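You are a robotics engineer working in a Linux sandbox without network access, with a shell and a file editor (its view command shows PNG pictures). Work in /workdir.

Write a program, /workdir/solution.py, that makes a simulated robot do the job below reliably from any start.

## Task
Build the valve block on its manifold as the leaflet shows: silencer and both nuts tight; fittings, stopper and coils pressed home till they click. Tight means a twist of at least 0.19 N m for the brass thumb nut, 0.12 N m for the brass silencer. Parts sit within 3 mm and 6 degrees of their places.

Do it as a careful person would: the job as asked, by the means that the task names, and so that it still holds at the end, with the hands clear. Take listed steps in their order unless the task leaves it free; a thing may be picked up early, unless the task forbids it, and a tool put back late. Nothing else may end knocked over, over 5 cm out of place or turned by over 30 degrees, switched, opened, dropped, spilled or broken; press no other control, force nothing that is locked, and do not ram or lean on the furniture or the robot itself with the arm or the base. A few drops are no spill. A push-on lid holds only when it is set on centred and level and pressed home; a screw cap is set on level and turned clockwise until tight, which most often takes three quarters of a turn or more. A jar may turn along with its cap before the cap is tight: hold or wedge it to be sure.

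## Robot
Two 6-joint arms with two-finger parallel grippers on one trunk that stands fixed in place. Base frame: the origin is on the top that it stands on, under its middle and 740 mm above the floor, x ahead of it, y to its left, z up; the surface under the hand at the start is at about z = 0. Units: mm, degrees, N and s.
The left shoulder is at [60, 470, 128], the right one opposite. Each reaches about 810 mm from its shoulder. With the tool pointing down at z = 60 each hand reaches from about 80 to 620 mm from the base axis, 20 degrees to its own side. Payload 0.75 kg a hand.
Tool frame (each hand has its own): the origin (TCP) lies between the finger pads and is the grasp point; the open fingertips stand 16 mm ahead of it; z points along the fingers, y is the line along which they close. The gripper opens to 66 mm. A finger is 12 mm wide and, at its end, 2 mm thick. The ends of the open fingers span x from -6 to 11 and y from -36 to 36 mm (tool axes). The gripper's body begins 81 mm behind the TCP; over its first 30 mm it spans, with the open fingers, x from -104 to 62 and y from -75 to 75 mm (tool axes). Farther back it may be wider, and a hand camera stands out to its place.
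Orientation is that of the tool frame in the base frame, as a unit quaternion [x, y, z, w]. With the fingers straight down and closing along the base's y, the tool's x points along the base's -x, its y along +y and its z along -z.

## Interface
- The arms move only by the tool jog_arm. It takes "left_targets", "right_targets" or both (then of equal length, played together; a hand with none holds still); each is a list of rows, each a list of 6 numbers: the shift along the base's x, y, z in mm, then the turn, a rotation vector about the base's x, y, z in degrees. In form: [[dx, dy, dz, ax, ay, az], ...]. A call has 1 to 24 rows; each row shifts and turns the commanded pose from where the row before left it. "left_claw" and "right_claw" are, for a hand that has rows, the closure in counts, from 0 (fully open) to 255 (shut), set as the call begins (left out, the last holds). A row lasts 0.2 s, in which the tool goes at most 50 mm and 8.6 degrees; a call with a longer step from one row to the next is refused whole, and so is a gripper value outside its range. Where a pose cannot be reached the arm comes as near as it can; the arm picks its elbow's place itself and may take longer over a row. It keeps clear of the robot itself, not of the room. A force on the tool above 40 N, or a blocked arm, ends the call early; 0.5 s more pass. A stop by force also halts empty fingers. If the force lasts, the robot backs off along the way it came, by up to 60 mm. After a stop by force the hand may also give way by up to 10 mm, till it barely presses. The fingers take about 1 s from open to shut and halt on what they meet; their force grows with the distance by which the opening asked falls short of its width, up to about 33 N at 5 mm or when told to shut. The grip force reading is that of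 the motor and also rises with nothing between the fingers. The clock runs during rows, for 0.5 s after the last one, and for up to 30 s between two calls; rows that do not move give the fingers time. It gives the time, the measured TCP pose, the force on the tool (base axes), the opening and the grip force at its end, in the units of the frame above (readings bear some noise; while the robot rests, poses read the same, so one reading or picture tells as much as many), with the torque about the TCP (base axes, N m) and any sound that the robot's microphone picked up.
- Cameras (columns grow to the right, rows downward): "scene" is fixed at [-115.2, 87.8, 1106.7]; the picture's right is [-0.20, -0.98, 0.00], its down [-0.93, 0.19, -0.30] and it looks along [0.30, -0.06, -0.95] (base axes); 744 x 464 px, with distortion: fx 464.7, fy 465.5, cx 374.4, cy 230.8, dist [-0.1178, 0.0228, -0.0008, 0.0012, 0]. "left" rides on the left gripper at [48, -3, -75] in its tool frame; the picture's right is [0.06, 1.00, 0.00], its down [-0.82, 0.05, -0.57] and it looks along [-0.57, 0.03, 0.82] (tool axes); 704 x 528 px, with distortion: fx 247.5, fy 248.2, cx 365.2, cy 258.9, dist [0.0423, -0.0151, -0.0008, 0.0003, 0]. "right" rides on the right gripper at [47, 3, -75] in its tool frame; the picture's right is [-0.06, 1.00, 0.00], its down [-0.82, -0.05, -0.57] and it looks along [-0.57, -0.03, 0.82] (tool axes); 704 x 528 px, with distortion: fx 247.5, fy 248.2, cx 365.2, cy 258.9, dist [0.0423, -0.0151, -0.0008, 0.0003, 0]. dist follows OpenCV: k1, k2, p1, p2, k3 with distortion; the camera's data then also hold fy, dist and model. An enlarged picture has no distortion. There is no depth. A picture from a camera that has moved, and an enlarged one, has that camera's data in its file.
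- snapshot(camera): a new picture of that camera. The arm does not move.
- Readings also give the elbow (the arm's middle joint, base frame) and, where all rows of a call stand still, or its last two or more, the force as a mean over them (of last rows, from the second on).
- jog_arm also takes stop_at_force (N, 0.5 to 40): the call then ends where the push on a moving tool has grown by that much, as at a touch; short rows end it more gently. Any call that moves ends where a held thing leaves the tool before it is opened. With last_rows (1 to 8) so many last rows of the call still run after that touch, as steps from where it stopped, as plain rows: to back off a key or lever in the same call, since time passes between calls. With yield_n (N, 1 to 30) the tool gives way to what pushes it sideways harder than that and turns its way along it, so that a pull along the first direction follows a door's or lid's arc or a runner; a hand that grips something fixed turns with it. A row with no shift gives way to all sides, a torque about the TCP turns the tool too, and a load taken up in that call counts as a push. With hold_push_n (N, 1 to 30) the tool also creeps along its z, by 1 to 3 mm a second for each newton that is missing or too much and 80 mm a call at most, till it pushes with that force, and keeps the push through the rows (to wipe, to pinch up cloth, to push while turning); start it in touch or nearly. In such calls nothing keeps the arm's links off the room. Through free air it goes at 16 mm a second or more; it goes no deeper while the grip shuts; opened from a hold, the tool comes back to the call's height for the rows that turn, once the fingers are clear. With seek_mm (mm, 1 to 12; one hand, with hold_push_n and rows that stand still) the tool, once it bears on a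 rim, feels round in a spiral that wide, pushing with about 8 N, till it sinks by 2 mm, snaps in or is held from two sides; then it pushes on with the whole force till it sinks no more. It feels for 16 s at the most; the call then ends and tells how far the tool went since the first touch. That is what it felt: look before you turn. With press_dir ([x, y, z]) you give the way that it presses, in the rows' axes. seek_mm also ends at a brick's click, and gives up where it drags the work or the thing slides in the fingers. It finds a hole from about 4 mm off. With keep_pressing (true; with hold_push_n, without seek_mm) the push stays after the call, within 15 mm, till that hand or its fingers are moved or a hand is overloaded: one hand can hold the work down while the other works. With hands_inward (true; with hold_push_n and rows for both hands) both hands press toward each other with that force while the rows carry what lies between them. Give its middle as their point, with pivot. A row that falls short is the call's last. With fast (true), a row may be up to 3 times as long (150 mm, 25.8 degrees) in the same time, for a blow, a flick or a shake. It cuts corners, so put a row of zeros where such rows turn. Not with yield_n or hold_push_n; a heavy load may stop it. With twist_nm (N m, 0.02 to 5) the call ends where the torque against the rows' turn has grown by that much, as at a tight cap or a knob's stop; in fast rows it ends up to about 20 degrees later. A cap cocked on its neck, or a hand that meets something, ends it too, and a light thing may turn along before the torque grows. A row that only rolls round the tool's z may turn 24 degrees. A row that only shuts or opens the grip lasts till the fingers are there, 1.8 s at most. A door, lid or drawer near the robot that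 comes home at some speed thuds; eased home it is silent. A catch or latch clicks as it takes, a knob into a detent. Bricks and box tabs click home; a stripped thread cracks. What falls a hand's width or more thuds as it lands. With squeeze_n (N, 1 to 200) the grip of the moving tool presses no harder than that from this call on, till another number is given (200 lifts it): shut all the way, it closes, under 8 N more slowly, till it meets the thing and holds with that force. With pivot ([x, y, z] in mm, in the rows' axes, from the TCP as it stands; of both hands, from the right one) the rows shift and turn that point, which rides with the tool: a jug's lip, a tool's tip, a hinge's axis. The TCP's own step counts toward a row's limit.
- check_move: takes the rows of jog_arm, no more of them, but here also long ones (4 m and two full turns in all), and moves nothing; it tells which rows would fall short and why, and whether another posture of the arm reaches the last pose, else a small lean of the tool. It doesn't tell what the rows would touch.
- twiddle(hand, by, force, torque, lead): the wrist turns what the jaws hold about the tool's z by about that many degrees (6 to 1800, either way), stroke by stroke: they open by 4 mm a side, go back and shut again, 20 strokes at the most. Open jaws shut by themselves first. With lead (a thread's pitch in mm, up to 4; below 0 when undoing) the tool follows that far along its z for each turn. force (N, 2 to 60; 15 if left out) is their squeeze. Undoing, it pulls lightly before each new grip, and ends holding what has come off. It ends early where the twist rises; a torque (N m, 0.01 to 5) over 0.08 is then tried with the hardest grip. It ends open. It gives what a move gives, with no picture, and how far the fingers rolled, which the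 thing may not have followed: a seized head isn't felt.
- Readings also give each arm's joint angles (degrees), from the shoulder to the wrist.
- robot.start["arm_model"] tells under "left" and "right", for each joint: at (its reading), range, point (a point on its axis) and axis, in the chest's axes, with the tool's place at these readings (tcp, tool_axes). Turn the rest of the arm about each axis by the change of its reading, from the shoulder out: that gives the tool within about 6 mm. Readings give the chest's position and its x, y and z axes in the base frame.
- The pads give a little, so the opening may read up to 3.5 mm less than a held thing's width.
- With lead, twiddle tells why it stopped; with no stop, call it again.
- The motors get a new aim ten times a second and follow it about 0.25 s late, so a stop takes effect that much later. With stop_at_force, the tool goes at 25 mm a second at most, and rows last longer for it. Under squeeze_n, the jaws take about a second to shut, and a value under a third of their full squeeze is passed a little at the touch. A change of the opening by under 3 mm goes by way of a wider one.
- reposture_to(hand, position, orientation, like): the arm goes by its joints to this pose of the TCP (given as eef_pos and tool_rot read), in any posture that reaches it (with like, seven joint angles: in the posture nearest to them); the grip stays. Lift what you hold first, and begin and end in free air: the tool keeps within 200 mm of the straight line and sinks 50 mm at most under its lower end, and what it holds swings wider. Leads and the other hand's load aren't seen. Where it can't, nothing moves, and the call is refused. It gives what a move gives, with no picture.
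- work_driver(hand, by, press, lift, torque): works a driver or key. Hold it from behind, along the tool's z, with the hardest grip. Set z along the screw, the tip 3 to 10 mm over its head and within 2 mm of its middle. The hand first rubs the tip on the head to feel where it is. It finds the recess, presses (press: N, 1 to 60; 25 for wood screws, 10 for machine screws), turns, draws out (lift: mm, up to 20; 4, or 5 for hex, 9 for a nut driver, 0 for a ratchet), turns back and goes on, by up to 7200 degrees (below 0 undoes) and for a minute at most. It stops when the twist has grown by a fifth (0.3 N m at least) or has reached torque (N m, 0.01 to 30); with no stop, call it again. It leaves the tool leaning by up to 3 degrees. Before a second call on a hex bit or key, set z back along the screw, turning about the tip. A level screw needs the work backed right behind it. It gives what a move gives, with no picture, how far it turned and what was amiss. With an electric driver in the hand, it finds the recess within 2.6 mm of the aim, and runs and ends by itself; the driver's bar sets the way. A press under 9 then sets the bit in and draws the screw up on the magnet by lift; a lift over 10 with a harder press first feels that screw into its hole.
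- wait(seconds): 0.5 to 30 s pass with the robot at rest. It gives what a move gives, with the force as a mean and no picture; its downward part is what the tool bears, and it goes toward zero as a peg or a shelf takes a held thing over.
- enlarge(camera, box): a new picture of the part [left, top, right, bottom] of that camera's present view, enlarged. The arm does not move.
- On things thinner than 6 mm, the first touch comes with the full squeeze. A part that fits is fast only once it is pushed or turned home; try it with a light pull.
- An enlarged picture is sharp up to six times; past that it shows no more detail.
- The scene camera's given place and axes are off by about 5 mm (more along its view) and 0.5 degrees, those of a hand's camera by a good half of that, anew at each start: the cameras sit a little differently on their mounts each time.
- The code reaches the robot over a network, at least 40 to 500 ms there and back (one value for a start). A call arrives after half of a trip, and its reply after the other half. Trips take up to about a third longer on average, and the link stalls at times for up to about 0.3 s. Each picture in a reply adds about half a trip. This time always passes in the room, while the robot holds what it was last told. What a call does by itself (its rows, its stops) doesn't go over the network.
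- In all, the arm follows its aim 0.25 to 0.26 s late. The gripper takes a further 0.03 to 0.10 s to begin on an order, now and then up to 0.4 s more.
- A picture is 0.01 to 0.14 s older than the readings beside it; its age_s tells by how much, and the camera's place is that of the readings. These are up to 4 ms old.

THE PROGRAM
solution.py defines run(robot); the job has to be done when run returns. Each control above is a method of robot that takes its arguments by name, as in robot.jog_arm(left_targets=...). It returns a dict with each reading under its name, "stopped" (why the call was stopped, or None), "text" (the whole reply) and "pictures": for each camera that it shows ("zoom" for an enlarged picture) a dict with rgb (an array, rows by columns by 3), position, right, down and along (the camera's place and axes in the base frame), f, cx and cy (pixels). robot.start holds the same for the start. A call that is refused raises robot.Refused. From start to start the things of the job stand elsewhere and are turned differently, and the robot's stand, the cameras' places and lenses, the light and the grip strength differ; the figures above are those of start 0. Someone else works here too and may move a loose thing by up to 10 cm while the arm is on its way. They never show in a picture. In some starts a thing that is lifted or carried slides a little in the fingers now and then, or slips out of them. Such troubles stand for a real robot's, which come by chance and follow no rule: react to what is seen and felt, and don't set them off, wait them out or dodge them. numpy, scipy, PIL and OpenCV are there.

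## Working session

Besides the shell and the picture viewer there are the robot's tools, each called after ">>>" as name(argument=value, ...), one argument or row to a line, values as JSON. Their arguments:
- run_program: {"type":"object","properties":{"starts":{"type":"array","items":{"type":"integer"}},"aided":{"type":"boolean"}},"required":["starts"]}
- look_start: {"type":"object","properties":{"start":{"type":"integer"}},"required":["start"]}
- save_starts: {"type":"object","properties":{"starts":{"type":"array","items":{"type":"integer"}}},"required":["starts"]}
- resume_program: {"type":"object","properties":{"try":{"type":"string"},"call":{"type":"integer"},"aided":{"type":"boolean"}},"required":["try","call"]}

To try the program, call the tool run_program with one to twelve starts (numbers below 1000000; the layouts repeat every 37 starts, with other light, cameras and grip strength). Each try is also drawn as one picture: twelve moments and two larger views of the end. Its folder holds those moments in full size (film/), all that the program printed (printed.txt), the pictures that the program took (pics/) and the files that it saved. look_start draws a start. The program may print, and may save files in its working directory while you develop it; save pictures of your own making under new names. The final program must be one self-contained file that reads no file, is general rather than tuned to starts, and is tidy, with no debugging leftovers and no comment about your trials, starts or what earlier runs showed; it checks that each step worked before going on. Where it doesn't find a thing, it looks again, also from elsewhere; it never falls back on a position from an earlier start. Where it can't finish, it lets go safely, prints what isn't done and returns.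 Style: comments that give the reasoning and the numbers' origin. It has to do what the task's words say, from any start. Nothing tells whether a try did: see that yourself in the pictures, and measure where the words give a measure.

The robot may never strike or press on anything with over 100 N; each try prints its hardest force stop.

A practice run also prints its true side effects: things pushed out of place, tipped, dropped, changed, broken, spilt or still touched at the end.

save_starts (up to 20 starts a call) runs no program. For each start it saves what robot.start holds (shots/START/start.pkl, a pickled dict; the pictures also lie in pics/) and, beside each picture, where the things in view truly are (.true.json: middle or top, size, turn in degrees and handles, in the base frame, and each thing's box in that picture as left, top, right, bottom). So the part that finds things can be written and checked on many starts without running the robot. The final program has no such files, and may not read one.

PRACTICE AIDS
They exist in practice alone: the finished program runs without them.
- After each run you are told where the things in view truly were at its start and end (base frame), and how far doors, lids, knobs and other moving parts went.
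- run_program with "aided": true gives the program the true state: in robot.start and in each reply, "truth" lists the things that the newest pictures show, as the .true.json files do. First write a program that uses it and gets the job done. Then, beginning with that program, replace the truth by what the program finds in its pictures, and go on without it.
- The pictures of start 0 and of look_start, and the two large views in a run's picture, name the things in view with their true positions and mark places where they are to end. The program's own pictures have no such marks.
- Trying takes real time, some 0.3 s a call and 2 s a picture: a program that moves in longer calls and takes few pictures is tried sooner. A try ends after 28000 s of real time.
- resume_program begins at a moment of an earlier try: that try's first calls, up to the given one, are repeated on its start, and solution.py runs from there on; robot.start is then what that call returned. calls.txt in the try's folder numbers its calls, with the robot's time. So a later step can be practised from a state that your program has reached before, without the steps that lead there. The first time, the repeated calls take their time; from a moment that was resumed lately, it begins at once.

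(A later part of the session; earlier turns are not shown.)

```bash
cd /workdir; cat src/a_geometry.py src/b_arm.py
```

```text
import collections
import functools
import itertools

import cv2
import numpy as np
from scipy.ndimage import maximum_filter1d
from scipy.optimize import least_squares
from scipy.spatial import ConvexHull, cKDTree

# ----------------------------------------------------------------------------------------------
# Geometry. Lengths are mm, angles degrees; a pose is a 4x4 matrix.
# ----------------------------------------------------------------------------------------------

RAD = np.pi / 180
EX, EY, EZ = np.eye(3)
DOWN = np.diag([-1.0, 1.0, -1.0])  # the tool pointing straight down, closing along the base's y


class Trouble(Exception):
    """A step did not work; the message says what was seen or felt."""


class Dropped(Trouble):
    """The fingers have shut on nothing."""


class Changed(Trouble):
    """Things are not where the plan took them to be."""


def vec(*values):
    return np.array(values, float)


def norm(v):
    return float(np.linalg.norm(v))


def unit(v):
    return v / np.maximum(np.linalg.norm(v, axis=-1, keepdims=True), 1e-9)


def rot(rotvec):
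    return cv2.Rodrigues(np.asarray(rotvec, float) * RAD)[0]


def turn_of(R):
    return cv2.Rodrigues(np.ascontiguousarray(R[:3, :3]))[0].ravel() / RAD


def quat_matrix(q):
    x, y, z, w = unit(np.asarray(q, float))
    K = np.array([[0, -z, y], [z, 0, -x], [-y, x, 0]])
    return np.eye(3) + 2 * w * K + 2 * K @ K


def pose(p=(0, 0, 0), R=None):
    T = np.eye(4)
    T[:3, 3] = p
    if R is not None:
        T[:3, :3] = R
    return T


def inv(T):
    return pose(-T[:3, :3].T @ T[:3, 3], T[:3, :3].T)


def carry(T, points):
    return np.asarray(points, float) @ T[:3, :3].T + T[:3, 3]


def shifted(T, shift):
    return pose(T[:3, 3] + shift, T[:3, :3])


def altered(T, change):
    """T after a shift and a turn about its own origin, both given along its own axes."""
    return T @ pose(change[:3], rot(change[3:]))


def change_between(A, B):
    """The change for which altered(A, change) is B."""
    D = inv(A) @ B
    return np.r_[D[:3, 3], turn_of(D)]


def step_between(A, B):
    """The shift and turn from A to B along the outer frame's axes, as in a row of jog_arm."""
    return np.r_[B[:3, 3] - A[:3, 3], turn_of(B[:3, :3] @ A[:3, :3].T)]


def angle_between(a, b):
    return float(np.arccos(np.clip(unit(a) @ unit(b), -1, 1)) / RAD)


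def tilt_of(T):
    return angle_between(T[:3, 2], EZ)


def swing(a, b):
    """The smallest rotation that takes direction a to direction b."""
    return rot(unit(np.cross(a, b)) * angle_between(a, b))


def heading(v):
    return float(np.arctan2(v[1], v[0]) / RAD)


def wrap(angle):
    return (angle + 180) % 360 - 180


def around(point, radius):
    """The corners of a flat box about a point."""
    return point + np.array(list(itertools.product((-1, 1), (-1, 1), (-0.3, 0.3)))) * radius


# ----------------------------------------------------------------------------------------------
# The arms
# ----------------------------------------------------------------------------------------------

# The joints are waist, shoulder, elbow, forearm roll, wrist pitch and wrist roll. Each acts as a
# spring with dry friction. These figures were measured by comparing commands with readings.
STICK = vec(0.27, 0.54, 0.43, 0.17, 0.14, 0.29)  # degrees by which a moving joint trails
SOFTNESS = vec(0.3, 0.24, 0.29, 1.5, 1.5, 2.0)  # degrees a joint yields per N m
SAG = vec(0.75, 0.53, 0.57) / 300  # degrees per mm of level upper arm / forearm / forearm (elbow)
OPEN = 66.0  # the gripper's full opening
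TIP = 16.0  # the fingertips stand this far ahead of the TCP


class Chain:
    """Kinematics of an arm with a spherical wrist. Each link lies along its own x axis."""

    AXES = (2, 1, 1, 0, 1, 0)
    TOOL = np.array([[0.0, 0, 1], [0, 1, 0], [-1, 0, 0]])

    def __init__(self, start, hand):
        model = start["arm_model"][hand]
        chest = pose(start["chest position"], np.transpose(start["chest axes"]))
        real = [0, 1, 3, 4, 5, 6]  # the model's third joint is a dummy
        points = carry(chest, model["point"])[real]
        axes = (np.array(model["axis"]) @ chest[:3, :3].T)[real]
        self.first = chest @ pose(model["tcp"], rot(turn_of(np.transpose(model["tool_axes"]))))
        self.shoulder = points[1]
        self.upper, self.fore = norm(points[2] - points[1]), norm(points[4] - points[2])
        self.palm = norm(self.first[:3, 3] - points[4])
        self.start = self.solve(self.first)
        self.sign = np.sign((self.forward(self.start)[2] * axes).sum(1))
        self.real, self.at = real, np.array(model["at"])[real]
        ends = self.start[:, None] + self.sign[:, None] * (np.array(model["range"])[real] - self.at[:, None])
        self.low, self.high = ends.min(1), ends.max(1)

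    def from_readings(self, angles):
        return self.start + self.sign * (np.array(angles)[self.real] - self.at)

    def forward(self, q):
        """The tool's pose, and a point on each joint's axis and that axis."""
        R, p, points, axes = np.eye(3), self.shoulder, [], []
        for axis, angle, length in zip(self.AXES, q, (0, self.upper, self.fore, 0, 0, self.palm)):
            points.append(p)
            axes.append(R[:, axis])
            R = R @ rot(np.eye(3)[axis] * angle)
            p = p + R[:, 0] * length
        return pose(p, R @ self.TOOL), np.array(points), np.array(axes)

    def jacobian(self, q, point=None):
        """Shift (mm) of a point that rides with the tool, and the tool's turn, per joint degree."""
        T, points, axes = self.forward(q)
        point = T[:3, 3] if point is None else point
        return np.vstack([np.cross(axes, point - points).T * RAD, axes.T])

    def solve(self, T):
        """The elbow-up joint angles for a tool pose or an array of them; NaN beyond the arm's length."""
        upper, fore = self.upper, self.fore
        wrist = T[..., :3, 3] - self.palm * T[..., :3, 2] - self.shoulder
        span = np.linalg.norm(wrist, axis=-1)
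        span = np.where((abs(upper - fore) + 1 < span) & (span < upper + fore), span, np.nan)
        waist = np.arctan2(wrist[..., 1], wrist[..., 0])
        shoulder = -np.arcsin(wrist[..., 2] / span) - np.arccos((upper ** 2 + span ** 2 - fore ** 2) / (2 * upper * span))
        elbow = np.arccos((span ** 2 - upper ** 2 - fore ** 2) / (2 * upper * fore))
        cw, sw, cp, sp = np.cos(waist), np.sin(waist), np.cos(shoulder + elbow), np.sin(shoulder + elbow)
        forearm = np.stack([cw * cp, sw * cp, -sp, -sw, cw, 0 * sp, cw * sp, sw * sp, cp], -1)
        W = forearm.reshape(*span.shape, 3, 3) @ T[..., :3, :3] @ self.TOOL.T  # what the wrist must turn
        return np.stack([waist, shoulder, elbow, np.arctan2(W[..., 1, 0], -W[..., 2, 0]),
                         np.arccos(np.clip(W[..., 0, 0], -1, 1)), np.arctan2(W[..., 0, 1], W[..., 0, 2])], -1) / RAD

    def droop(self, q):
        """What gravity does to shoulder and elbow: it grows with the links' level lengths."""
        upper, fore = self.upper * np.cos(q[1] * RAD), self.fore * np.cos((q[1] + q[2]) * RAD)
        return vec(0, SAG[0] * upper + SAG[1] * fore, SAG[2] * fore, 0, 0, 0)


class Arm:
    """One arm, moved by its joints so that friction, sag and the motors' offsets are made up for.

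    q is what the motors read; aim is what they are told. The true pose is that of q + offset.
    """

    def __init__(self, robot, hand):
        self.robot, self.hand = robot, hand
        self.side = 1 if hand == "left" else -1
        self.chain = Chain(robot.start, hand)
        self.offset = np.zeros(6)
        self.given_mount = inv(self.chain.first) @ camera_pose(robot.start["pictures"][hand])
        self.mount = self.given_mount.copy()
        self.q = self.chain.start.copy()
        self.aim = self.q - self.chain.droop(self.q)
        self.reply = robot.start
        self.opening = OPEN
        self.claw = 0
        self.why = ""  # the reason for the last stop
        self.sounds = ""
        self.held, self.hold, self.width = None, None, None  # the part in the fingers, its pose in the tool, its width

    # What the readings say

    def true_pose(self, q=None, offset=None):
        q = self.q if q is None else q
        offset = self.offset if offset is None else offset
        return self.chain.forward(q + offset)[0]

    def joints_for(self, T):
        """The readings at which the tool is truly at T."""
        return self.chain.solve(T) - self.offset

    def margin(self, q):
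        """Degrees to the nearest joint limit; a nearly straight elbow or wrist counts as one."""
        low = np.maximum(self.chain.low, (-360, -360, 14, -360, 12, -360))
        return np.nan_to_num(np.minimum(q - low, self.chain.high - q).min(-1), nan=-1.0)

    def read(self, reply):
        """Blend joint angles and tool pose, each rounded in its own way, into one reading."""
        self.reply = reply
        q = self.chain.from_readings(reply[self.hand + "_joint angles"])
        told = pose(reply[self.hand + "_eef_pos"], quat_matrix(reply[self.hand + "_tool_rot"]))
        weight = 1 / vec(0.06, 0.06, 0.06, 0.04, 0.04, 0.04)
        A = np.vstack([self.chain.jacobian(q) * weight[:, None], np.eye(6) / 0.03])
        b = np.r_[step_between(self.chain.forward(q)[0], told) * weight, np.zeros(6)]
        self.q = q + np.linalg.lstsq(A, b, rcond=None)[0]
        self.opening = reply[self.hand + "_opening"]
        self.sounds += reply.get("heard", "")
        self.force = np.array(reply[self.hand + "_wrist_force"])
        self.torque = np.array(reply[self.hand + "_ft_torque"])

    def read_camera(self, picture):
        """A picture tells where the arm has crept to since the last reading."""
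        self.q = self.chain.solve(camera_pose(picture) @ inv(self.given_mount))

    def load(self, tool):
        """The solids that the hand holds, as (solid, pose), with the tool at the given pose."""
        return [(solid, tool @ self.hold) for solid in self.held.shape.solids] if self.held else []

    def bodies(self):
        """The upper arm, the forearm and the hand, as (solid, pose)."""
        T, points, _ = self.chain.forward(self.q + self.offset)
        links = [(LINK, pose(a, swing(EZ, b - a))) for a, b in (points[1:3], points[2:5:2])]
        return links + fingers_at(T, self.opening) + [(box, T) for box in HAND_BODY]

    def find_aim(self):
        """After a call that moved the aim by itself, get it back from the motors' torques."""
        _, points, axes = self.chain.forward(self.q)
        torques = np.r_[np.cross(axes, points[4] - points)[:3] @ self.force / 1000, axes[3:] @ self.torque]
        self.aim = self.q - self.chain.droop(self.q) - SOFTNESS * torques

    # Motion

    def rest_aim(self, q):
        """The aim under which the joints bear no friction at q, and so do not creep."""
        return q - self.chain.droop(q)

    def push_aim(self, q, force, point=None):
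        """The extra aim that makes the tool exert this force at a point, and no torque there."""
        return SOFTNESS * (self.chain.jacobian(q, point)[:3].T @ force) / RAD / 1000

    def play(self, rows):
        """One call of jog_arm; tells whether it ran to its end."""
        self.read(self.robot.jog_arm(**{self.hand + "_targets": [[round(float(v), 3) for v in row] for row in rows],
                                        self.hand + "_claw": self.claw}))
        done = not self.reply["stopped"] and "out of reach" not in self.reply["text"]
        if not done:
            self.why = self.reply["stopped"] or "the pose is out of its reach"
            self.read(self.robot.wait(seconds=1.0))  # time for emptied fingers to shut
            self.find_aim()
        if self.held and self.opening < 4:
            raise Dropped("the %s slipped out of the fingers" % self.held.name)
        return done

    def send(self, aims):
        """Play joint aims, one a row; steps too long for one row are split."""
        rows = []
        for aim in aims:
            whole = step_between(self.chain.forward(self.aim)[0], self.chain.forward(aim)[0])
            count = int(max(norm(whole[:3]) / 44, norm(whole[3:]) / 7.8)) + 1  # limits: 50 mm, 8.6 deg
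            stops = [self.chain.forward(self.aim + (aim - self.aim) * k / count)[0] for k in range(count + 1)]
            rows += [step_between(a, b) for a, b in zip(stops, stops[1:])]
            self.aim = aim
        return all(self.play(part) for part in np.array_split(np.array(rows), -(-len(rows) // 24)))

    def roll(self, by):
        """Turn the last joint alone, which may go 24 degrees a row. Gives the twist that it then exerts."""
        count, axis = int(abs(by) / 23) + 1, self.chain.forward(self.aim)[0][:3, 2]
        self.aim = self.aim + vec(0, 0, 0, 0, 0, by)
        if not self.play([np.r_[0, 0, 0, axis * by / count]] * count + [np.zeros(6)]):
            raise Trouble("the %s wrist was stopped: %s" % (self.hand, self.why))
        return -self.torque @ axis

    def allows(self, goal):
        """Whether the controller, which keeps the arm off the robot's body, lets it take these readings."""
        stops = [self.chain.forward(q)[0] for q in np.linspace(self.aim, self.rest_aim(goal), 13)]
        rows = [step_between(a, b).round(3).tolist() for a, b in zip(stops, stops[1:])]
        return "last pose" not in self.robot.check_move(**{self.hand + "_targets": rows})["text"]

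    def follow(self, path):
        """Go through joint readings in free air. Each joint is led by as much as it will trail."""
        aims, before, lead = [], self.q, np.zeros(6)
        for q in path:
            lead = np.where(abs(q - before) > 0.02, np.sign(q - before), lead)
            aims.append(self.rest_aim(q) + STICK * lead)
            before = q
        start, goal = self.q, path[-1]
        done = self.send(aims + [aims[-1], self.rest_aim(goal)])
        if done:  # a joint that slid a good way shows how far the aim is from what it is taken for
            self.aim = self.aim + 0.4 * (self.q - goal) * (abs(goal - start) > 1.0)
        return done

    def sweep(self, start, goal, pace=40.0):
        """Joint readings from start to goal, pace mm (or 7 degrees) apart."""
        whole = step_between(self.true_pose(start), self.true_pose(goal))
        count = int(np.ceil(max(norm(whole[:3]) / pace, norm(whole[3:]) / 7, abs(goal - start).max() / 10)))
        return [start + (goal - start) * (k + 1) / count for k in range(count)] or [goal]

    def line(self, T, pace):
        """Move straight to the true pose T, by pace mm a row."""
        start = self.true_pose()
        whole = step_between(start, T)
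        count = int(max(norm(whole[:3]) / pace, norm(whole[3:]) / 7)) + 1
        path = [self.joints_for(pose(start[:3, 3] + whole[:3] * k / count, rot(whole[3:] * k / count) @ start[:3, :3]))
                for k in range(1, count + 1)]
        if np.isnan(path).any():
            raise Trouble("a straight move leaves the %s arm's reach" % self.hand)
        if not self.follow(path):
            raise Trouble("the %s arm was stopped: %s" % (self.hand, self.why))

    def rise(self, height):
        """Go straight up by so much, or as far as the arm reaches."""
        for lift in np.arange(height, 4, -5.0):
            if self.margin(self.joints_for(shifted(self.true_pose(), EZ * lift))) > -0.99:
                return self.line(shifted(self.true_pose(), EZ * lift), 12)

    def set_claw(self, opening):
        self.claw = int(round(np.clip(255 * (1 - opening / OPEN), 0, 255)))

    def grip(self, opening):
        self.set_claw(opening)
        self.send([self.aim])


def camera_pose(picture):
    axes = np.transpose([picture["right"], picture["down"], picture["along"]])
    return pose(picture["position"], rot(turn_of(axes)))
```

```bash
cd /workdir; cat src/c_shapes.py src/d_vision.py
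```

```text
# ----------------------------------------------------------------------------------------------
# Shapes, as unions of convex solids. Sizes were measured in enlarged pictures.
# ----------------------------------------------------------------------------------------------

def ring(radius, z, count, x=0.0, y=0.0):
    a = (np.arange(count) + 0.5) * 2 * np.pi / count
    return np.c_[x + radius * np.cos(a), y + radius * np.sin(a), np.full(count, float(z))]


def ring_edge(radius, z, spacing, x=0.0, y=0.0):
    """Points of a level circle, and its direction at each."""
    points = ring(radius, z, max(10, int(2 * np.pi * radius / spacing)), x, y)
    return points, np.cross(EZ, unit(points - (x, y, z)))


def straight_edge(a, b, spacing):
    count = max(2, int(norm(b - a) / spacing))
    return a + (b - a) * (np.arange(count)[:, None] + 0.5) / count, np.tile(unit(b - a), (count, 1))


class Solid:
    """A convex solid, kept as its corners and its faces' planes."""

    def __init__(self, corners, colour=None):
        self.corners, self.colour = np.array(corners, float), colour
        self.planes = np.unique(ConvexHull(self.corners).equations.round(5), axis=0)
        self.middle, self.low, self.high = self.corners.mean(0), self.corners.min(0), self.corners.max(0)
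        self.radius = np.linalg.norm(self.corners - self.middle, axis=1).max()

    def distance(self, points):
        """How far points lie outside (exact before a face, too small before an edge)."""
        return (points @ self.planes[:, :3].T + self.planes[:, 3]).max(-1)

    def hides(self, points, eye, grow):
        """Whether the solid, grown by so much, lies between each point and the eye."""
        start = points @ self.planes[:, :3].T + self.planes[:, 3] - grow
        rate = self.planes[:, :3] @ eye + self.planes[:, 3] - grow - start
        cut = -start / np.where(abs(rate) < 1e-9, 1e-9, rate)
        enter = np.where(rate < 0, cut, 0).max(1, initial=0)
        leave = np.where(rate >= 0, cut, 1).min(1, initial=1)
        return enter < leave

    def edges(self, eye, spacing):
        return []


class Box(Solid):
    def __init__(self, x, y, z, colour=None):
        super().__init__(list(itertools.product(x, y, z)), colour)
        self.ends = np.array([x, y, z], float)

    def edges(self, eye, spacing):
        facing = np.c_[eye < self.ends[:, 0], eye > self.ends[:, 1]]
        found = []
        for along, i, j in itertools.product(range(3), (0, 1), (0, 1)):
            first, second = (along + 1) % 3, (along + 2) % 3
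            if facing[first, i] or facing[second, j]:
                ends = np.zeros((2, 3))
                ends[:, along], ends[:, first], ends[:, second] = self.ends[along], self.ends[first, i], self.ends[second, j]
                found.append(straight_edge(*ends, spacing))
        return found

    def surface(self, spacing):
        grid = np.stack(np.meshgrid(*[np.linspace(a, b, int((b - a) / spacing) + 2) for a, b in self.ends]), -1)
        grid = grid.reshape(-1, 3)
        return grid[self.distance(grid) > -1e-6]


class Round(Solid):
    """An upright cylinder or cone."""

    def __init__(self, radius, z, colour=None, top_radius=None, x=0.0, y=0.0):
        self.radii, self.z, self.at = (radius, top_radius or radius), z, (x, y)
        super().__init__(np.vstack([ring(r, h, 20, x, y) for r, h in zip(self.radii, z)]), colour)

    def edges(self, eye, spacing):
        found = [ring_edge(r, h, spacing, *self.at) for r, h in zip(self.radii, self.z)]
        # The sides' outline lies where a plane through the eye touches the cone.
        away = eye[:2] - self.at
        widening = (self.radii[1] - self.radii[0]) / (self.z[1] - self.z[0])
        share = (self.radii[0] + widening * (eye[2] - self.z[0])) / max(norm(away), 1e-6)
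        for sign in (-1, 1) if abs(share) < 0.9 else ():
            a = heading(away) * RAD + sign * np.arccos(share)
            ends = [vec(self.at[0] + r * np.cos(a), self.at[1] + r * np.sin(a), h) for r, h in zip(self.radii, self.z)]
            found.append(straight_edge(*ends, spacing))
        return found

    def surface(self, spacing):
        count = int((self.z[1] - self.z[0]) / spacing) + 2
        rings = [ring_edge(r, h, spacing, *self.at)[0]
                 for r, h in zip(np.linspace(*self.radii, count), np.linspace(*self.z, count))]
        return np.vstack(rings + [[[*self.at, h] for h in self.z]])


class Shape:
    """Solids and the circles (x, y, z, radius) that show on them. Upright, it stands on z = 0."""

    def __init__(self, solids, circles=(), spacing=4.0):
        self.solids, self.circles = solids, circles
        self.corners = np.vstack([s.corners for s in solids])
        self.middle = (self.corners.min(0) + self.corners.max(0)) / 2
        self.radius = np.linalg.norm(self.corners - self.middle, axis=1).max()
        self.height = self.corners[:, 2].max()
        self.skin = np.vstack([s.surface(spacing) for s in solids])
        self.colours = sorted({s.colour for s in solids} - {None})

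    def bottom(self, T):
        return carry(T, self.corners)[:, 2].min()

    def top(self):
        """The height of the face over its origin."""
        return max(solid.high[2] for solid in self.solids if solid.distance(EZ * solid.middle[2]) < 0)

    def resting(self, R):
        """The pose, turned by R, that rests on z = 0 with its middle over the origin."""
        return pose((*-(R @ self.middle)[:2], -(self.corners @ R[2]).min()), R)

    def edges(self, eye, spacing):
        """Points and directions of the edges that an eye sees, all in the shape's own frame."""
        found = [edge for solid in self.solids for edge in solid.edges(eye, spacing)]
        found += [ring_edge(r, z, spacing * 0.7, x, y) for x, y, z, r in self.circles]
        points, directions = (np.vstack(part) for part in zip(*found))
        seen = ~np.any([solid.hides(points, eye, -0.2) for solid in self.solids], 0)
        return points[seen], directions[seen]


# The manifold's frame has its origin on the top face, in the middle of the rows of ports.
DECK = 26.0  # height of that face over the table
STATIONS = (63.0, 21.0, -21.0, -63.0)  # y of the four valves, from the left
FRONT = -48.0  # x of the holes for silencer, fittings and stopper
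EXHAUST = 102.0  # y of the silencer's hole
POSTS = ((-12.0, 100.0), (-12.0, -100.0))
STEM = 16.0  # x of a valve's stem
MANIFOLD_FACE = Shape([Box((-66, 36), (-118, 118), (-DECK, 0))],
                      [(x, y, 0, 3.25) for x in (-9, 0, 9) for y in STATIONS]
                      + [(FRONT, y, 0, 4.05) for y in STATIONS] + [(FRONT, EXHAUST, 0, 5.1)], 6.0)
MANIFOLD_TOP = Box((-62, 32), (-114, 114), (-0.1, 0))
MANIFOLD_PINS = Shape([Round(2.5, (0, 15), x=x, y=y) for x in (-20, 20) for y in STATIONS]
                      + [Round(r, z, x=x, y=y) for x, y in POSTS for r, z in ((7, (0, 36)), (2.9, (36, 59.5)))], spacing=3.0)
MANIFOLD_TABS = [Box((-27, -3), y, (-DECK, 8 - DECK)) for y in ((118, 138), (-138, -118))]
MANIFOLD = Shape(MANIFOLD_FACE.solids + MANIFOLD_PINS.solids + MANIFOLD_TABS, MANIFOLD_FACE.circles, 3.0)
MANIFOLD_MARKS = Shape(MANIFOLD_FACE.solids + MANIFOLD_PINS.solids, MANIFOLD_FACE.circles)
MAST_FOOT = Shape([Round(60, (0, 95))], spacing=8.0)
MAST = Shape([Round(45, (0, 80)), Round(30, (80, 900))], spacing=12.0)
MAST_POSE = pose((0, 0, 95), rot(EY * -19))
ARM_BASE = Shape([Round(106, (0, 12)), Round(80, (12, 160))], spacing=8.0)
# The leaflet is an A3 sheet on a stand that leans back by 30 degrees; its frame is on the table.
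LEAFLET = Shape([Box((-1, 0), (-210, 210), (0, 297))], spacing=100.0)
LEAFLET_LEAN = pose((0, 0, 7), rot(EY * 30))
STAND = Shape([Box((-8, 12), (-219, 219), (-6, 307))], spacing=10.0)
STAND_FOOT = Shape([Box((0, 175), (-219, 219), (0, 12))], spacing=12.0)


class Kind:
    """A kind of part.

    grips lists how fingers can take it: the heading of the closing axis, the width across that,
    the spots that the pads may lie on, and the lowest height for the fingertips.
    turns are the turns about its upright axis that leave it the same; tumbles are the other ways
    in which it can come to rest, as turns from upright.
    """

    def __init__(self, name, shape, grips, turns, tumbles=()):
        self.name, self.shape, self.grips, self.turns = name, shape, grips, turns
        self.round = len(turns) > 2
        self.spins = np.array([pose(R=rot(EZ * turn)) for turn in turns])
        self.rests = [shape.resting(rot(turn)) for turn in [(0, 0, 0), *tumbles]]


def valve(name, colour):
    solids = [Box((-28, 28), (-11, 11), (0, 10)), Box((-28, 28), (-11, 11), (10, 28), colour)]
    stem = [Round(4.5, (28, 45), x=STEM), Round(4.5, (45, 46), None, 3.5, STEM)] * (colour != "white")
    grips = [(0, 22, [(x, 0, 21) for x in (0, -12, 12)], 12), (90, 56, [(0, 0, 21)], 12)]
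    tumbles = [(90, 0, 0), (0, 90, 0)] + ([(-90, 0, 0), (0, -90, 0), (0, 203, 0)] if stem else [(180, 0, 0)])
    return Kind(name, Shape(solids + stem), grips, (0,) if stem else (0, 180), tumbles)


def turned_part(name, solids, circles, width, height, lowest, lying=90):
    return Kind(name, Shape(solids, circles, 3.0), [(0, width, [(0, 0, height)], lowest)], range(0, 360, 15),
                [(0, lying, 0), (0, 180, 0)])


SILENCER = turned_part("silencer", [Round(4.9, (0, 8), "brass"), Round(11.8, (8, 22), "brass"),
                                    Round(10, (22, 42), "bronze", 8), Round(8, (42, 44), "bronze", 6)], (), 23.6, 17, 11, 100)
FITTING = turned_part("fitting", [Round(3.9, (0, 10)), Round(7.5, (10, 16)), Round(7.5, (16, 32), "blue")],
                      [(0, 0, 32, 2.9)], 15, 23, 17)
STOPPER = turned_part("stopper", [Round(3.9, (0, 10), "red"), Round(7.5, (10, 26), "red"), Round(7.5, (26, 28), "red", 5.7)],
                      (), 15, 18, 11.5)
NUT = turned_part("thumb nut", [Round(7, (0, 6), "brass"), Round(13, (6, 18), "brass")], [(0, 0, 18, 3.3)], 26, 13, 7)
COIL = turned_part("coil", [Round(11, (0, 23.7), "black"), Round(4, (23.7, 25.3), "red")], (), 22, 12, 4)
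SEAL = Kind("seal", Shape([Box((-28, 28), (-11, 11), (0, 8), "orange")], [(x, 0, 8, 3.1) for x in (-20, -9, 0, 9, 20)]),
            [(0, 22, [(x, 0, 5.5) for x in (0, -10, 10, -18, 18)], 1.5), (90, 56, [(0, 0, 5.5)], 1.5)], (0, 180), [(90, 0, 0)])
STRAP = Kind("strap", Shape([Box((-9, 9), (-114, 114), (0, 10), "dark")], [(0, y, 10, 3.4) for y in (-100, 100)]),
             [(90, 18, [(0, y, 7) for y in (0, -20, 20, -42, 42)], 2)], (0, 180), [(0, 90, 0)])
RACK = Kind("rack", Shape([Box((-18, 18), (-94, 94), (0, 16), "dark")], [(0, y, 16, 4.2) for y in range(-76, 77, 38)]), [], (0, 180))
VALVES = [valve(colour + " valve", colour) for colour in ("blue", "green", "yellow")] + [valve("blanking block", "white")]


def finger(side):
    """A finger's hull at zero opening: x from, x to, inner and outer y, for four heights z."""
    levels = ((TIP, -5, 7, 0, 2), (0, -11, 13, 1.3, 8.5), (-45, -31, 30, 5, 27), (-73, -33, 27, 6, 28))
    return Solid([(x, side * y, z) for z, x0, x1, y0, y1 in levels for x in (x0, x1) for y in (y0, y1)])


FINGERS = {side: finger(side) for side in (-1, 1)}
# The rest of the hand, with 5 mm to spare all round.
HAND_BODY = (Box((-45, 36), (-82, 82), (-107, -67)),  # the rail of the fingers
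             Box((25, 68), (-17, 17), (-99, -66)),  # the hand's camera
             Box((-122, -35), (-37, 37), (-145, -86)),  # the bracket opposite
             Box((-47, 45), (-45, 45), (-235, -100)))  # the wrist
LINK = Round(50, (-40, 340))  # generous for the upper arm and the forearm


def fingers_at(T, opening):
    return [(FINGERS[side], T @ pose((0, side * opening / 2, 0))) for side in FINGERS]


# ----------------------------------------------------------------------------------------------
# Pictures, and fitting a known shape to the edges in one
# ----------------------------------------------------------------------------------------------

class View:
    """A picture with its lens and the best guess T at its camera's true pose."""

    def __init__(self, picture, T=None):
        self.rgb = picture["rgb"]
        self.size = np.array(self.rgb.shape[1::-1])
        self.focal = vec(picture["f"], picture.get("fy", picture["f"]))
        self.centre = vec(picture["cx"], picture["cy"])
        self.dist = np.array(picture.get("dist", np.zeros(5)), float)
        self.T = camera_pose(picture) if T is None else T
        self.blockers = []  # (solid, pose) of what rides in front of the camera

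    def smooth(self):
        return cv2.GaussianBlur(self.rgb.astype(np.float32), (0, 0), 0.7)

    def project(self, points):
        local = carry(inv(self.T), points)
        depth = np.maximum(local[..., 2], 1.0)
        x, y = local[..., 0] / depth, local[..., 1] / depth
        k1, k2, p1, p2, k3 = self.dist
        r2 = np.minimum(x * x + y * y, 3.5)  # past the picture's corners the polynomial turns back
        gain = 1 + r2 * (k1 + r2 * (k2 + r2 * k3))
        bent = np.stack([x * gain + 2 * p1 * x * y + p2 * (r2 + 2 * x * x),
                         y * gain + p1 * (r2 + 2 * y * y) + 2 * p2 * x * y], -1)
        return bent * self.focal + self.centre

    def rays(self, pixels):
        flat = (np.asarray(pixels, float).reshape(-1, 1, 2) - self.centre) / self.focal
        flat = cv2.undistortPointsIter(flat, np.eye(3), self.dist, None, None, (3, 20, 1e-7))[:, 0]
        return np.c_[flat, np.ones(len(flat))] @ self.T[:3, :3].T

    def on_level(self, pixels, z):
        rays = self.rays(pixels)
        return self.T[:3, 3] + rays * (z - self.T[2, 3]) / np.minimum(rays[:, 2:], -1e-3)

    def scale_at(self, point):
        """Pixels to the millimetre."""
        return self.focal[0] / max(carry(inv(self.T), point)[2], 1.0)

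    def inside(self, pixels, border=0):
        return ((pixels >= border) & (pixels <= self.size - 1 - border)).all(-1)

    def lookup(self, image, points):
        """An image's values where these points show; zero for those outside it."""
        pixels = self.project(points)
        spots = np.clip(np.rint(pixels), 0, self.size - 1).astype(int)
        return image[spots[..., 1], spots[..., 0]] * self.inside(pixels)

    def hidden(self, points, blockers, grow):
        covered = np.zeros(len(points), bool)
        for solid, T in blockers:
            back = inv(T)
            covered |= solid.hides(carry(back, points), carry(back, self.T[:3, 3]), grow)
        return covered

    def cover(self, bodies, grow=0.0):
        """The pixels that these (solid, pose) pairs fill, each grown by so many millimetres."""
        mask = np.zeros(self.size[::-1], np.uint8)
        for solid, T in bodies:
            polygon = self.silhouette(solid, T)
            if polygon is not None:
                cv2.fillPoly(mask, [np.rint(polygon * 16).astype(np.int32)], 1, cv2.LINE_8, 4)
                width = int(2 * grow * self.scale_at(carry(T, solid.middle)))
                if width:
                    cv2.polylines(mask, [np.rint(polygon).astype(np.int32)], True, 1, min(width, 60))
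        return mask > 0

    def silhouette(self, solid, T):
        """A solid's outline in pixels, with its sides bent as the lens bends them."""
        local = carry(inv(self.T) @ T, solid.corners)
        ahead, behind = local[local[:, 2] > 5], local[local[:, 2] <= 5]
        if not len(ahead):
            return None
        if len(behind):
            share = (ahead[:, None, 2:] - 5) / (ahead[:, None, 2:] - behind[None, :, 2:])
            ahead = np.vstack([ahead, (ahead[:, None] + share * (behind[None] - ahead[:, None])).reshape(-1, 3)])
        hull = cv2.convexHull((ahead[:, :2] / ahead[:, 2:]).astype(np.float32))[:, 0]
        if self.dist.any():
            shares = np.linspace(0, 1, int(np.clip(8 * np.ptp(hull), 1, 24)), endpoint=False)[:, None]
            hull = (hull[:, None] + (np.roll(hull, -1, 0) - hull)[:, None] * shares).reshape(-1, 2)
        return np.clip(self.project(carry(self.T, np.c_[hull, np.ones(len(hull))] * 100)), -30000, 30000)

    def sample(self, pixels):
        pixels = pixels.astype(np.float32)
        return cv2.remap(self.smooth, pixels[..., 0], pixels[..., 1], cv2.INTER_LINEAR, borderMode=cv2.BORDER_REPLICATE)

    def contrast(self, pixels, normals, offsets):
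        """The change of colour per pixel along each normal, at the given even offsets."""
        step = offsets[1] - offsets[0]
        wide = np.r_[offsets[0] - step, offsets, offsets[-1] + step]
        spots = pixels[:, None] + normals[:, None] * wide[:, None]
        along = normals[:, None, ::-1] * (-1.5, 1.5)  # a mean along the edge quiets the grain
        colours = (self.sample(spots - along) + self.sample(spots) + self.sample(spots + along)) / 3
        return np.linalg.norm(colours[:, 2:] - colours[:, :-2], axis=-1) / (2 * step)


class Fit:
    """The pose at which a shape's edges lie best on a picture's.

    spread gives how far the guess may be off, along and about the axes of the frame pivot, which
    rides with the shape. A random search picks the right edges; least squares then polish.
    T is the result, support the share of the visible edges found, and sharpness the inverse
    covariance that the picture alone gives, in the pivot's frame.
    """

    def __init__(self, view, shape, guess, spread, blockers=(), pivot=None, grow=0.7):
        self.view, self.shape, self.grow = view, shape, grow
        self.blockers = list(view.blockers) + list(blockers)
        self.pivot = pose(shape.middle) if pivot is None else pivot
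        self.guess, self.spread = guess, np.maximum(np.array(spread, float), 1e-4)
        self.spacing = max(5 / view.scale_at(carry(guess, shape.middle)), shape.radius / 45)
        self.T, self.support, self.count, self.sharpness = guess, 0.0, 0, np.zeros((6, 6))
        change = np.zeros(6)
        if len(self.outline(change)[0]) < 15:
            return
        change = self.search(self.search(change, self.spread), self.spread / 4)
        for window in (3.0, 2.0, 1.5, 1.5):
            change = self.polish(change, window)
        self.change, self.T = change, self.placed(change)

    def placed(self, change):
        return altered(self.guess @ self.pivot, change) @ inv(self.pivot)

    def outline(self, change):
        """Pixels and normals of the visible edges, and how they move along those with the pose."""
        view, T = self.view, self.placed(change)
        points, directions = self.shape.edges(carry(inv(T), view.T[:3, 3]), self.spacing)
        world = carry(T, points)
        keep = view.inside(view.project(world), 4) & ~view.hidden(world, self.blockers, self.grow)
        points, directions, pixels = points[keep], directions[keep], view.project(world[keep])
        normals = unit(view.project(carry(T, points + 0.05 * directions)) - pixels)[:, ::-1] * (1, -1)
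        slopes = [((view.project(carry(self.placed(change + 0.01 * e), points)) - pixels) * normals).sum(1) / 0.01
                  for e in np.eye(6)]
        return pixels, normals, np.transpose(slopes)

    def search(self, change, spread):
        pixels, normals, slopes = self.outline(change)
        if len(pixels) < 15:
            return change
        swings = np.linalg.norm(slopes * spread, axis=1)
        reach = int(np.clip(2.8 * swings.max(), 4, 90))
        strength = np.tanh(self.view.contrast(pixels, normals, np.arange(-reach, reach + 1.0)) / 9)
        rows, random = np.arange(len(pixels)), np.random.default_rng(0)
        best, width = np.zeros((1, 6)), 1.2
        for _ in range(7):  # the fittest poses breed, in ever smaller steps
            blur = 1 + 2 * int(np.median(swings) * width / 6)
            table = cv2.blur(maximum_filter1d(strength, blur, axis=1), (max(3, blur), 1))
            trials = best[random.integers(len(best), size=700)] + random.normal(size=(700, 6)) * spread * width
            trials[:len(best)] = best
            columns = np.clip(np.rint(trials @ slopes.T).astype(int) + reach, 0, 2 * reach)
            score = table[rows, columns].mean(1) - 0.004 * (((change + trials) / self.spread) ** 2).sum(1)
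            best, width = trials[np.argsort(-score)[:12]], width * 0.55
        return change + best[0]

    def polish(self, change, window):
        pixels, normals, slopes = self.outline(change)
        self.count = len(pixels)
        if self.count < 15:
            return change
        offsets = np.arange(-window - 1, window + 1.01, 0.5)
        strength = self.view.contrast(pixels, normals, offsets)
        rows, peak = np.arange(self.count), 2 + strength[:, 2:-2].argmax(1)
        before, top, after = (strength[rows, peak + k] for k in (-2, 0, 2))
        found = (top > 3.0) & (top >= np.maximum(before, after))
        miss = offsets[peak] + np.clip(0.5 * (before - after) / np.minimum(before - 2 * top + after, -1e-3), -0.5, 0.5)
        step, trust = np.zeros(6), found * np.tanh(top / 12)
        for _ in range(4):
            weight = trust / (1 + ((miss - slopes @ step) / (window / 3)) ** 2)
            self.sharpness = slopes.T @ (slopes * weight[:, None])  # as if each point were good to 1 px
            step = np.linalg.solve(self.sharpness + np.diag(self.spread ** -2),
                                   slopes.T @ (weight * miss) - change / self.spread ** 2)
        self.good = found & (abs(miss - slopes @ step) < 1.0)
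        self.support, self.pixels = self.good.mean(), pixels
        return change + step


def facing(view, T, point):
    """A frame at a point of the body at T (in the body's axes), its z along the line of sight."""
    sight = unit(point - carry(inv(T), view.T[:3, 3]))
    return pose(point, swing(-EZ, sight) @ DOWN)


class TopView:
    """A picture redrawn as a map of the level z; seen tells which cells the picture covers."""

    def __init__(self, view, z, xs, ys, cell):
        self.corner, self.cell, self.z = vec(xs[0], ys[0]), cell, z
        x, y = np.meshgrid(np.arange(*xs, cell), np.arange(*ys, cell), indexing="ij")
        points = np.stack([x, y, np.full(x.shape, z)], -1)
        self.grey = view.sample(view.project(points)).mean(-1)
        self.seen = view.lookup(~view.cover(view.blockers, 3.0), points)

    def matches(self, draw, size, yaws, scales):
        """(likeness, pose) of the best place for each turn of a pattern, the best first.

        draw(paint) lays the pattern down by calls of paint(polygon, brightness).
        """
        def relief(image, weight):
            around = cv2.GaussianBlur(image * weight, (0, 0), 8) / (cv2.GaussianBlur(weight, (0, 0), 8) + 1e-4)
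            return cv2.GaussianBlur(np.tanh((image - around) / 25) * weight, (0, 0), 1.2)

        half, found = int(size / 2 / self.cell), []
        image = np.pad(relief(self.grey, self.seen.astype(np.float32)), half)
        for yaw, scale in itertools.product(yaws, scales):
            canvas = np.zeros((2 * half + 1,) * 2, np.uint8) + 128

            def paint(polygon, brightness):
                spots = (polygon @ rot(EZ * yaw).T)[:, 1::-1] * scale / self.cell + half
                cv2.fillConvexPoly(canvas, np.rint(spots * 16).astype(np.int32), 128 + brightness, cv2.LINE_AA, 4)

            draw(paint)
            pattern = relief(canvas.astype(np.float32), np.ones(canvas.shape, np.float32))
            likeness = cv2.matchTemplate(image, pattern, cv2.TM_CCORR) / (pattern ** 2).sum()
            at = np.unravel_index(likeness.argmax(), likeness.shape)
            found.append((likeness.max(), pose((*(self.corner + vec(*at) * self.cell), self.z), rot(EZ * yaw))))
        return sorted(found, key=lambda match: -match[0])


def find_manifold(view):
    """The best fit of the manifold in a picture whose camera's pose may be degrees off."""
    def draw(paint):
        paint(MANIFOLD_FACE.solids[0].corners[[1, 3, 7, 5]], 25)
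        for x, y, _, radius in MANIFOLD_FACE.circles:
            paint(ring(radius, 0, 10, x, y), -70 if x > FRONT else -10)

    matches = TopView(view, DECK, (100, 620), (-330, 330), 2.0).matches(draw, 300, range(-32, 33, 4), (0.95, 1.0, 1.05))
    fits = [Fit(view, MANIFOLD_FACE, T, (3, 3, 14, 3.5, 3.5, 2.5), [(s, T) for s in MANIFOLD_PINS.solids],
                facing(view, T, vec(-15, 0, 0)), 2.0) for _, T in matches[:4]]
    return max(fits, key=lambda fit: fit.support * min(fit.count, 150))


def paper_ends(view, T):
    """The share of a leaflet's visible rim at which it is brighter 4 mm inside than 4 mm outside."""
    points, directions = LEAFLET.edges(vec(-500, 0, 150), 8.0)
    inward = np.cross(directions, EX)
    inward *= np.sign(((LEAFLET.middle - points) * inward).sum(1))[:, None]
    seen = view.inside(view.project(carry(T, points)), 4) & ~view.hidden(carry(T, points), view.blockers, 2.0)
    inner, outer = (view.lookup(view.smooth.mean(-1), carry(T, points + inward * way)) for way in (4, -4))
    return (inner > 1.04 * outer)[seen].sum() / max(seen.sum(), 40)
```

```bash
cd /workdir; cat src/e_cell.py
```

```text
# ----------------------------------------------------------------------------------------------
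# The work cell: what stands where, and how a hand gets about and looks
# ----------------------------------------------------------------------------------------------

class Thing:
    def __init__(self, name, shape, T):
        self.name, self.shape, self.T = name, shape, T

    def middle(self):
        return carry(self.T, self.shape.middle)


class Part(Thing):
    """A loose part, until it has a seat."""

    def __init__(self, kind, T):
        super().__init__(kind.name, kind.shape, T)
        self.kind, self.seat = kind, None
        self.seen = None  # its pose in the last close look at it in its seat


def bodies_of(things):
    return [(solid, thing.T) for thing in things for solid in thing.shape.solids]


def lowest_of(bodies):
    return min(carry(T, solid.corners)[:, 2].min() for solid, T in bodies)


class Room:
    """The things to keep clear of, as a cloud of points on their skins; only those over the height above."""

    def __init__(self, things, above):
        self.clouds = [carry(thing.T, thing.shape.skin) for thing in things]
        self.clouds = [cloud[cloud[:, 2] > above] for cloud in self.clouds]
        self.clouds = [cloud for cloud in self.clouds if len(cloud)]
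        self.low, self.high = (np.array([end(cloud, 0) for cloud in self.clouds]) for end in (np.min, np.max))

    def clearance(self, T, opening, load=(), cap=30.0, floor=0.0):
        """The least gap, up to cap, round a hand at T and its load of (solid, pose in the tool).

        Fingers and load are measured against a table of the height floor.
        """
        low = fingers_at(T, opening) + [(solid, T @ place) for solid, place in load]
        high = [(box, T) for box in HAND_BODY]
        gap = min(cap, lowest_of(low) - floor, lowest_of(high))
        for solid, at in low + high:
            corners = carry(at, solid.corners)
            low, high = corners.min(0) - max(gap, 0), corners.max(0) + max(gap, 0)
            for k in np.flatnonzero(((self.high > low) & (self.low < high)).all(1)):
                points = self.clouds[k]
                for axis in (2, 1, 0):
                    points = points[(points[:, axis] > low[axis]) & (points[:, axis] < high[axis])]
                gap = solid.distance(carry(inv(at), points)).min(initial=gap)
        return gap


class Cell:
    def __init__(self, robot):
        self.robot = robot
        self.arms = [Arm(robot, hand) for hand in ("left", "right")]
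        self.things = [Thing("mast", MAST, MAST_POSE), Thing("mast's foot", MAST_FOOT, np.eye(4))]
        self.things += [Thing("arm base", ARM_BASE, pose((*arm.chain.shoulder[:2], 0))) for arm in self.arms]
        self.manifold = None
        self.sightings = []

    def room(self, part, T=None):
        """The room round a part. Given its pose, what it stands on is left out: fingertips may come close to that."""
        return Room([thing for thing in self.things if thing is not part], -1.0 if T is None else part.shape.bottom(T) + 2)

    # Getting about

    def raised(self, arm, q, lift, pull):
        """q with the wrist so much higher and nearer to the shoulder, and the tool turned alike."""
        T, points, _ = arm.chain.forward(q)
        wrist = points[4] - arm.chain.shoulder
        height = wrist[2] + lift
        longest = arm.chain.upper + arm.chain.fore - 8
        radius = min(max(norm(wrist[:2]) - pull, min(norm(wrist[:2]), 260)), np.sqrt(max(longest ** 2 - height ** 2, 1)))
        found = arm.chain.solve(shifted(T, np.r_[unit(wrist[:2]) * radius, height] - wrist))
        return found if arm.margin(found) > 0 else q

    def route(self, arm, goal):
        """A path to the joint readings goal: the lowest of a few that keeps clear of everything."""
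        room, load = self.room(arm.held), arm.load(np.eye(4))

        def gap(q):  # a part that has been moved may stand anywhere, and the tallest is 46 mm high
            return room.clearance(arm.true_pose(q), arm.opening, load, floor=35.0)

        ends = [(arm.true_pose(q)[:3, 3], gap(q)) for q in (arm.q, goal)]

        def spare(q):  # the gap asked for grows with the distance from a tight start or goal
            here = arm.true_pose(q)[:3, 3]
            return gap(q) - min(25, *[min(0.8 * end, end) - 1 + 0.15 * norm(here - point) for point, end in ends])

        best = (-np.inf, None)
        for lift, pull in ((0, 0), (40, 0), (80, 0), (0, 60), (50, 80), (130, 40), (100, 160), (160, 260)):
            stops = [arm.q, self.raised(arm, arm.q, lift, pull), self.raised(arm, goal, lift, pull), goal]
            worst = min(spare(q) for a, b in zip(stops, stops[1:]) for q in arm.sweep(a, b, 20))
            if worst > best[0]:
                best = (worst, stops)
            if worst >= 0:
                break
        if best[0] < -10:
            raise Trouble("no free way was found for the %s hand" % arm.hand)
        return [q for a, b in zip(best[1], best[1][1:]) for q in arm.sweep(a, b)]

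    def other(self, arm):
        return self.arms[arm is self.arms[0]]

    def in_the_way(self, arm):
        """Whether the other hand is near the middle of the table."""
        return self.other(arm).true_pose()[1, 3] * arm.side > -330

    def travel(self, arm, goal):
        if self.in_the_way(arm):
            self.park(self.other(arm))
        self.go(arm, goal)

    def go(self, arm, goal):
        if np.isnan(goal).any():
            raise Trouble("the %s arm is too short" % arm.hand)
        for _ in range(2):
            if arm.follow(self.route(arm, goal)):
                return
        raise Trouble("the %s arm was stopped on its way: %s" % (arm.hand, arm.why))

    def park(self, arm):
        self.go(arm, arm.joints_for(pose(arm.chain.shoulder * (1, 1, 0) + (260, 0, 230), DOWN)))

    # Looking

    def lens(self, arm, q, opening):
        """A view with no picture: what the hand's camera would take in at the readings q."""
        view = View(self.robot.start["pictures"][arm.hand], arm.true_pose(q) @ arm.mount)
        view.blockers = fingers_at(arm.true_pose(q), opening)
        return view

    def note(self, *values):  # note
        pass  # note
  # note
    def look(self, arm, points=None, zoom=6.0):
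        """A picture from the hand's camera; given points, the part of it that holds them."""
        box = None
        if points is not None:
            lens = self.lens(arm, arm.q, arm.opening)
            pixels = np.clip(lens.project(points), 0, lens.size)
            size = lens.size * np.clip((np.ptp(pixels, axis=0) / lens.size).max(), 1 / zoom, 1)
            corner = np.clip((pixels.min(0) + pixels.max(0) - size) / 2, 0, lens.size - size)
            if size[0] < 0.8 * lens.size[0]:
                box = [int(v) for v in np.r_[corner, corner + size]]
        if box:
            picture = self.robot.enlarge(camera=arm.hand, box=box)["pictures"]["zoom"]
        else:
            picture = self.robot.snapshot(camera=arm.hand)["pictures"][arm.hand]
        arm.read_camera(picture)
        view = View(picture, arm.true_pose() @ arm.mount)
        view.blockers = fingers_at(arm.true_pose(), arm.opening)
        return view

    def viewpoint(self, arm, target, distance, roll=0.0, lean=0.0, side=0.0):
        """Joint readings that show target just over the fingertips, or None.

        The hand is rolled from its arm's plane, and leans outward and sideways by about as much as
        asked: more outward where the arm is too short.
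        """
        room, load = self.room(arm.held), arm.load(np.eye(4))
        outward = rot(EZ * heading(target - arm.chain.shoulder))
        sight = unit(vec(-0.15, 0, 1))
        for more, far in sorted(itertools.product((0, -10, 10, 20, 30, 40, 50), (0, 40, 80, 140)), key=lambda c: abs(c[0]) * 3 + c[1]):
            R = outward @ rot((side, -min(lean + more, 55), 0)) @ rot(EZ * roll) @ DOWN
            T = pose(target - R @ (sight * (distance + far) + arm.mount[:3, 3]), R)
            q = arm.joints_for(T)
            if arm.margin(q) > 5 and room.clearance(T, arm.opening, load) >= 28:
                return q
        return None

    # Calibration

    def find_manifold(self, arm):
        """Look for the manifold from high up, from one place after another."""
        first = [self.manifold.middle()] if self.manifold else []
        for target in first + [vec(x, y * arm.side, DECK) for x, y in ((300, 0), (300, 130), (220, -100), (400, -100), (180, 100), (420, 120))]:
            goal = self.viewpoint(arm, target, 380, roll=-heading(target - arm.chain.shoulder))
            if goal is not None:
                self.travel(arm, goal)
                fit = find_manifold(self.look(arm))
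                if fit.support > 0.7 and fit.count > 200:
                    return fit
        raise Trouble("the manifold was not found")

    def calibrate(self):
        """Find the joints' offsets, the cameras' mounts, the manifold and the leaflet."""
        wall = Thing("the room behind the manifold", Shape([Box((140, 300), (-300, 300), (-DECK, 300))], spacing=15.0), None)
        overviews = []
        for arm in self.arms:
            fit = self.find_manifold(arm)
            overviews.append((arm, arm.q, fit.view))
            if not self.manifold:
                self.manifold = Thing("manifold", MANIFOLD, pose((*fit.T[:2, 3], DECK), rot(EZ * heading(fit.T[:3, 0]))))
                self.things += [self.manifold, wall]
            self.note_sighting(arm, fit)
            # Distance, roll, lean and side lean vary as widely as the job's own poses will.
            for distance, roll, lean, side in ((270, -10, 0, 0), (240, 100, 0, 0), (240, 50, 10, 22), (230, 0, 40, 0),
                                               (380, -30, 45, 0), (250, -70, 10, -20), (230, 40, -10, 0)):
                wall.T = self.manifold.T
                goal = self.viewpoint(arm, carry(wall.T, (-15, 35 * arm.side, 0)), distance, roll * arm.side, lean, side * arm.side)
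                if goal is not None:
                    self.travel(arm, goal)
                    self.sight_manifold(arm, self.look(arm, carry(wall.T, MANIFOLD_FACE.corners * 1.25)), 7.0)
            if sum(seen[0] is arm for seen in self.sightings) < 4:
                raise Trouble("the %s camera saw the manifold too seldom to be trusted" % arm.hand)
        self.find_leaflet(overviews, wall)

    def sight_manifold(self, arm, view, play):
        M = self.manifold.T
        fit = Fit(view, MANIFOLD_FACE, M, (play, play, play, 2, 2, 2), [(s, M) for s in MANIFOLD_PINS.solids],
                  facing(view, M, vec(-15, 0, 0)), 2.0)
        if fit.support > 0.65 and fit.count > 120:
            self.note_sighting(arm, fit)

    def find_leaflet(self, overviews, wall):
        """Put the leaflet's stand in the place of the wall that stood in for it, if it is found."""
        M = shifted(self.manifold.T, -EZ * DECK)
        for further in [None] + [(arm, y) for y in (0, 150, -150) for arm in self.arms]:
            if further:
                arm, y = further
                goal = self.viewpoint(arm, carry(M, (100, y, 0)), 400, 40 * arm.side, 20)
                if goal is None:
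                    continue
                self.travel(arm, goal)
                view = self.look(arm)
                overviews = [(arm, arm.q, view)]
            for arm, q, view in overviews:
                view.T, view.blockers = arm.true_pose(q) @ arm.mount, fingers_at(arm.true_pose(q), OPEN)
            views, foot = [view for _, _, view in overviews], inv(LEAFLET_LEAN)
            fits = [Fit(view, LEAFLET, M @ pose((x, y, 0)) @ LEAFLET_LEAN, (12, 12, 1, 0.2, 0.4, 3.5), pivot=foot)
                    for view in views for x in (170, 205, 240) for y in range(-105, 106, 30)]
            # The lines printed on it can pass for its rim in one view, but the paper must end at the rim.
            fit = max(fits, key=lambda fit: fit.support + np.mean([paper_ends(view, fit.T) for view in views]))
            self.note("leaflet", fit.support, fit.count, [round(paper_ends(view, fit.T), 2) for view in views], fit.T)
            if fit.support > 0.75 and fit.count > 70:
                self.things.remove(wall)
                self.things += [Thing("leaflet", STAND, fit.T), Thing("leaflet's foot", STAND_FOOT, fit.T @ inv(LEAFLET_LEAN))]
                return

    def note_sighting(self, arm, fit):
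        """Add a view of the manifold, and fit everything to all views so far."""
        spread = np.linalg.inv(fit.sharpness + 1e-6 * np.eye(6)) + np.diag(vec(0.2, 0.2, 0.3, 0.06, 0.06, 0.05) ** 2)
        weight = np.linalg.inv(np.linalg.cholesky(spread))
        self.sightings.append((arm, arm.q, inv(fit.view.T) @ fit.T @ fit.pivot, fit.pivot, weight))
        # Per arm: six offsets, and the mount's error as the task gives it; then the manifold's place.
        doubt = np.r_[np.tile(vec(2, 2, 2, 2.5, 2.5, 2.5, 3, 3, 3, 0.3, 0.3, 0.3), 2), 50, 50, 0.3, 10]

        def misfit(x):
            M = self.manifold.T @ pose(x[24:27], rot(EZ * x[27]))
            M[2, 3] = DECK + x[26]
            rows = []
            for who, q, seen, pivot, root in self.sightings:
                own = x[12 * self.arms.index(who):]
                camera = who.true_pose(q, own[:6]) @ altered(who.given_mount, own[6:12])
                miss = root @ change_between(camera @ seen, M @ pivot)
                rows.append(miss / (1 + miss @ miss / 40) ** 0.25)  # a bad view counts for less
            return np.r_[np.ravel(rows), x / doubt]

        guess = np.r_[np.ravel([np.r_[a.offset, change_between(a.given_mount, a.mount)] for a in self.arms]), np.zeros(4)]
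        x = least_squares(misfit, guess, x_scale=doubt, method="lm", ftol=1e-3).x
        for who, own in zip(self.arms, x[:24].reshape(2, 12)):
            who.offset, who.mount = own[:6], altered(who.given_mount, own[6:])
        self.manifold.T = self.manifold.T @ pose((x[24], x[25], 0), rot(EZ * x[27]))
```

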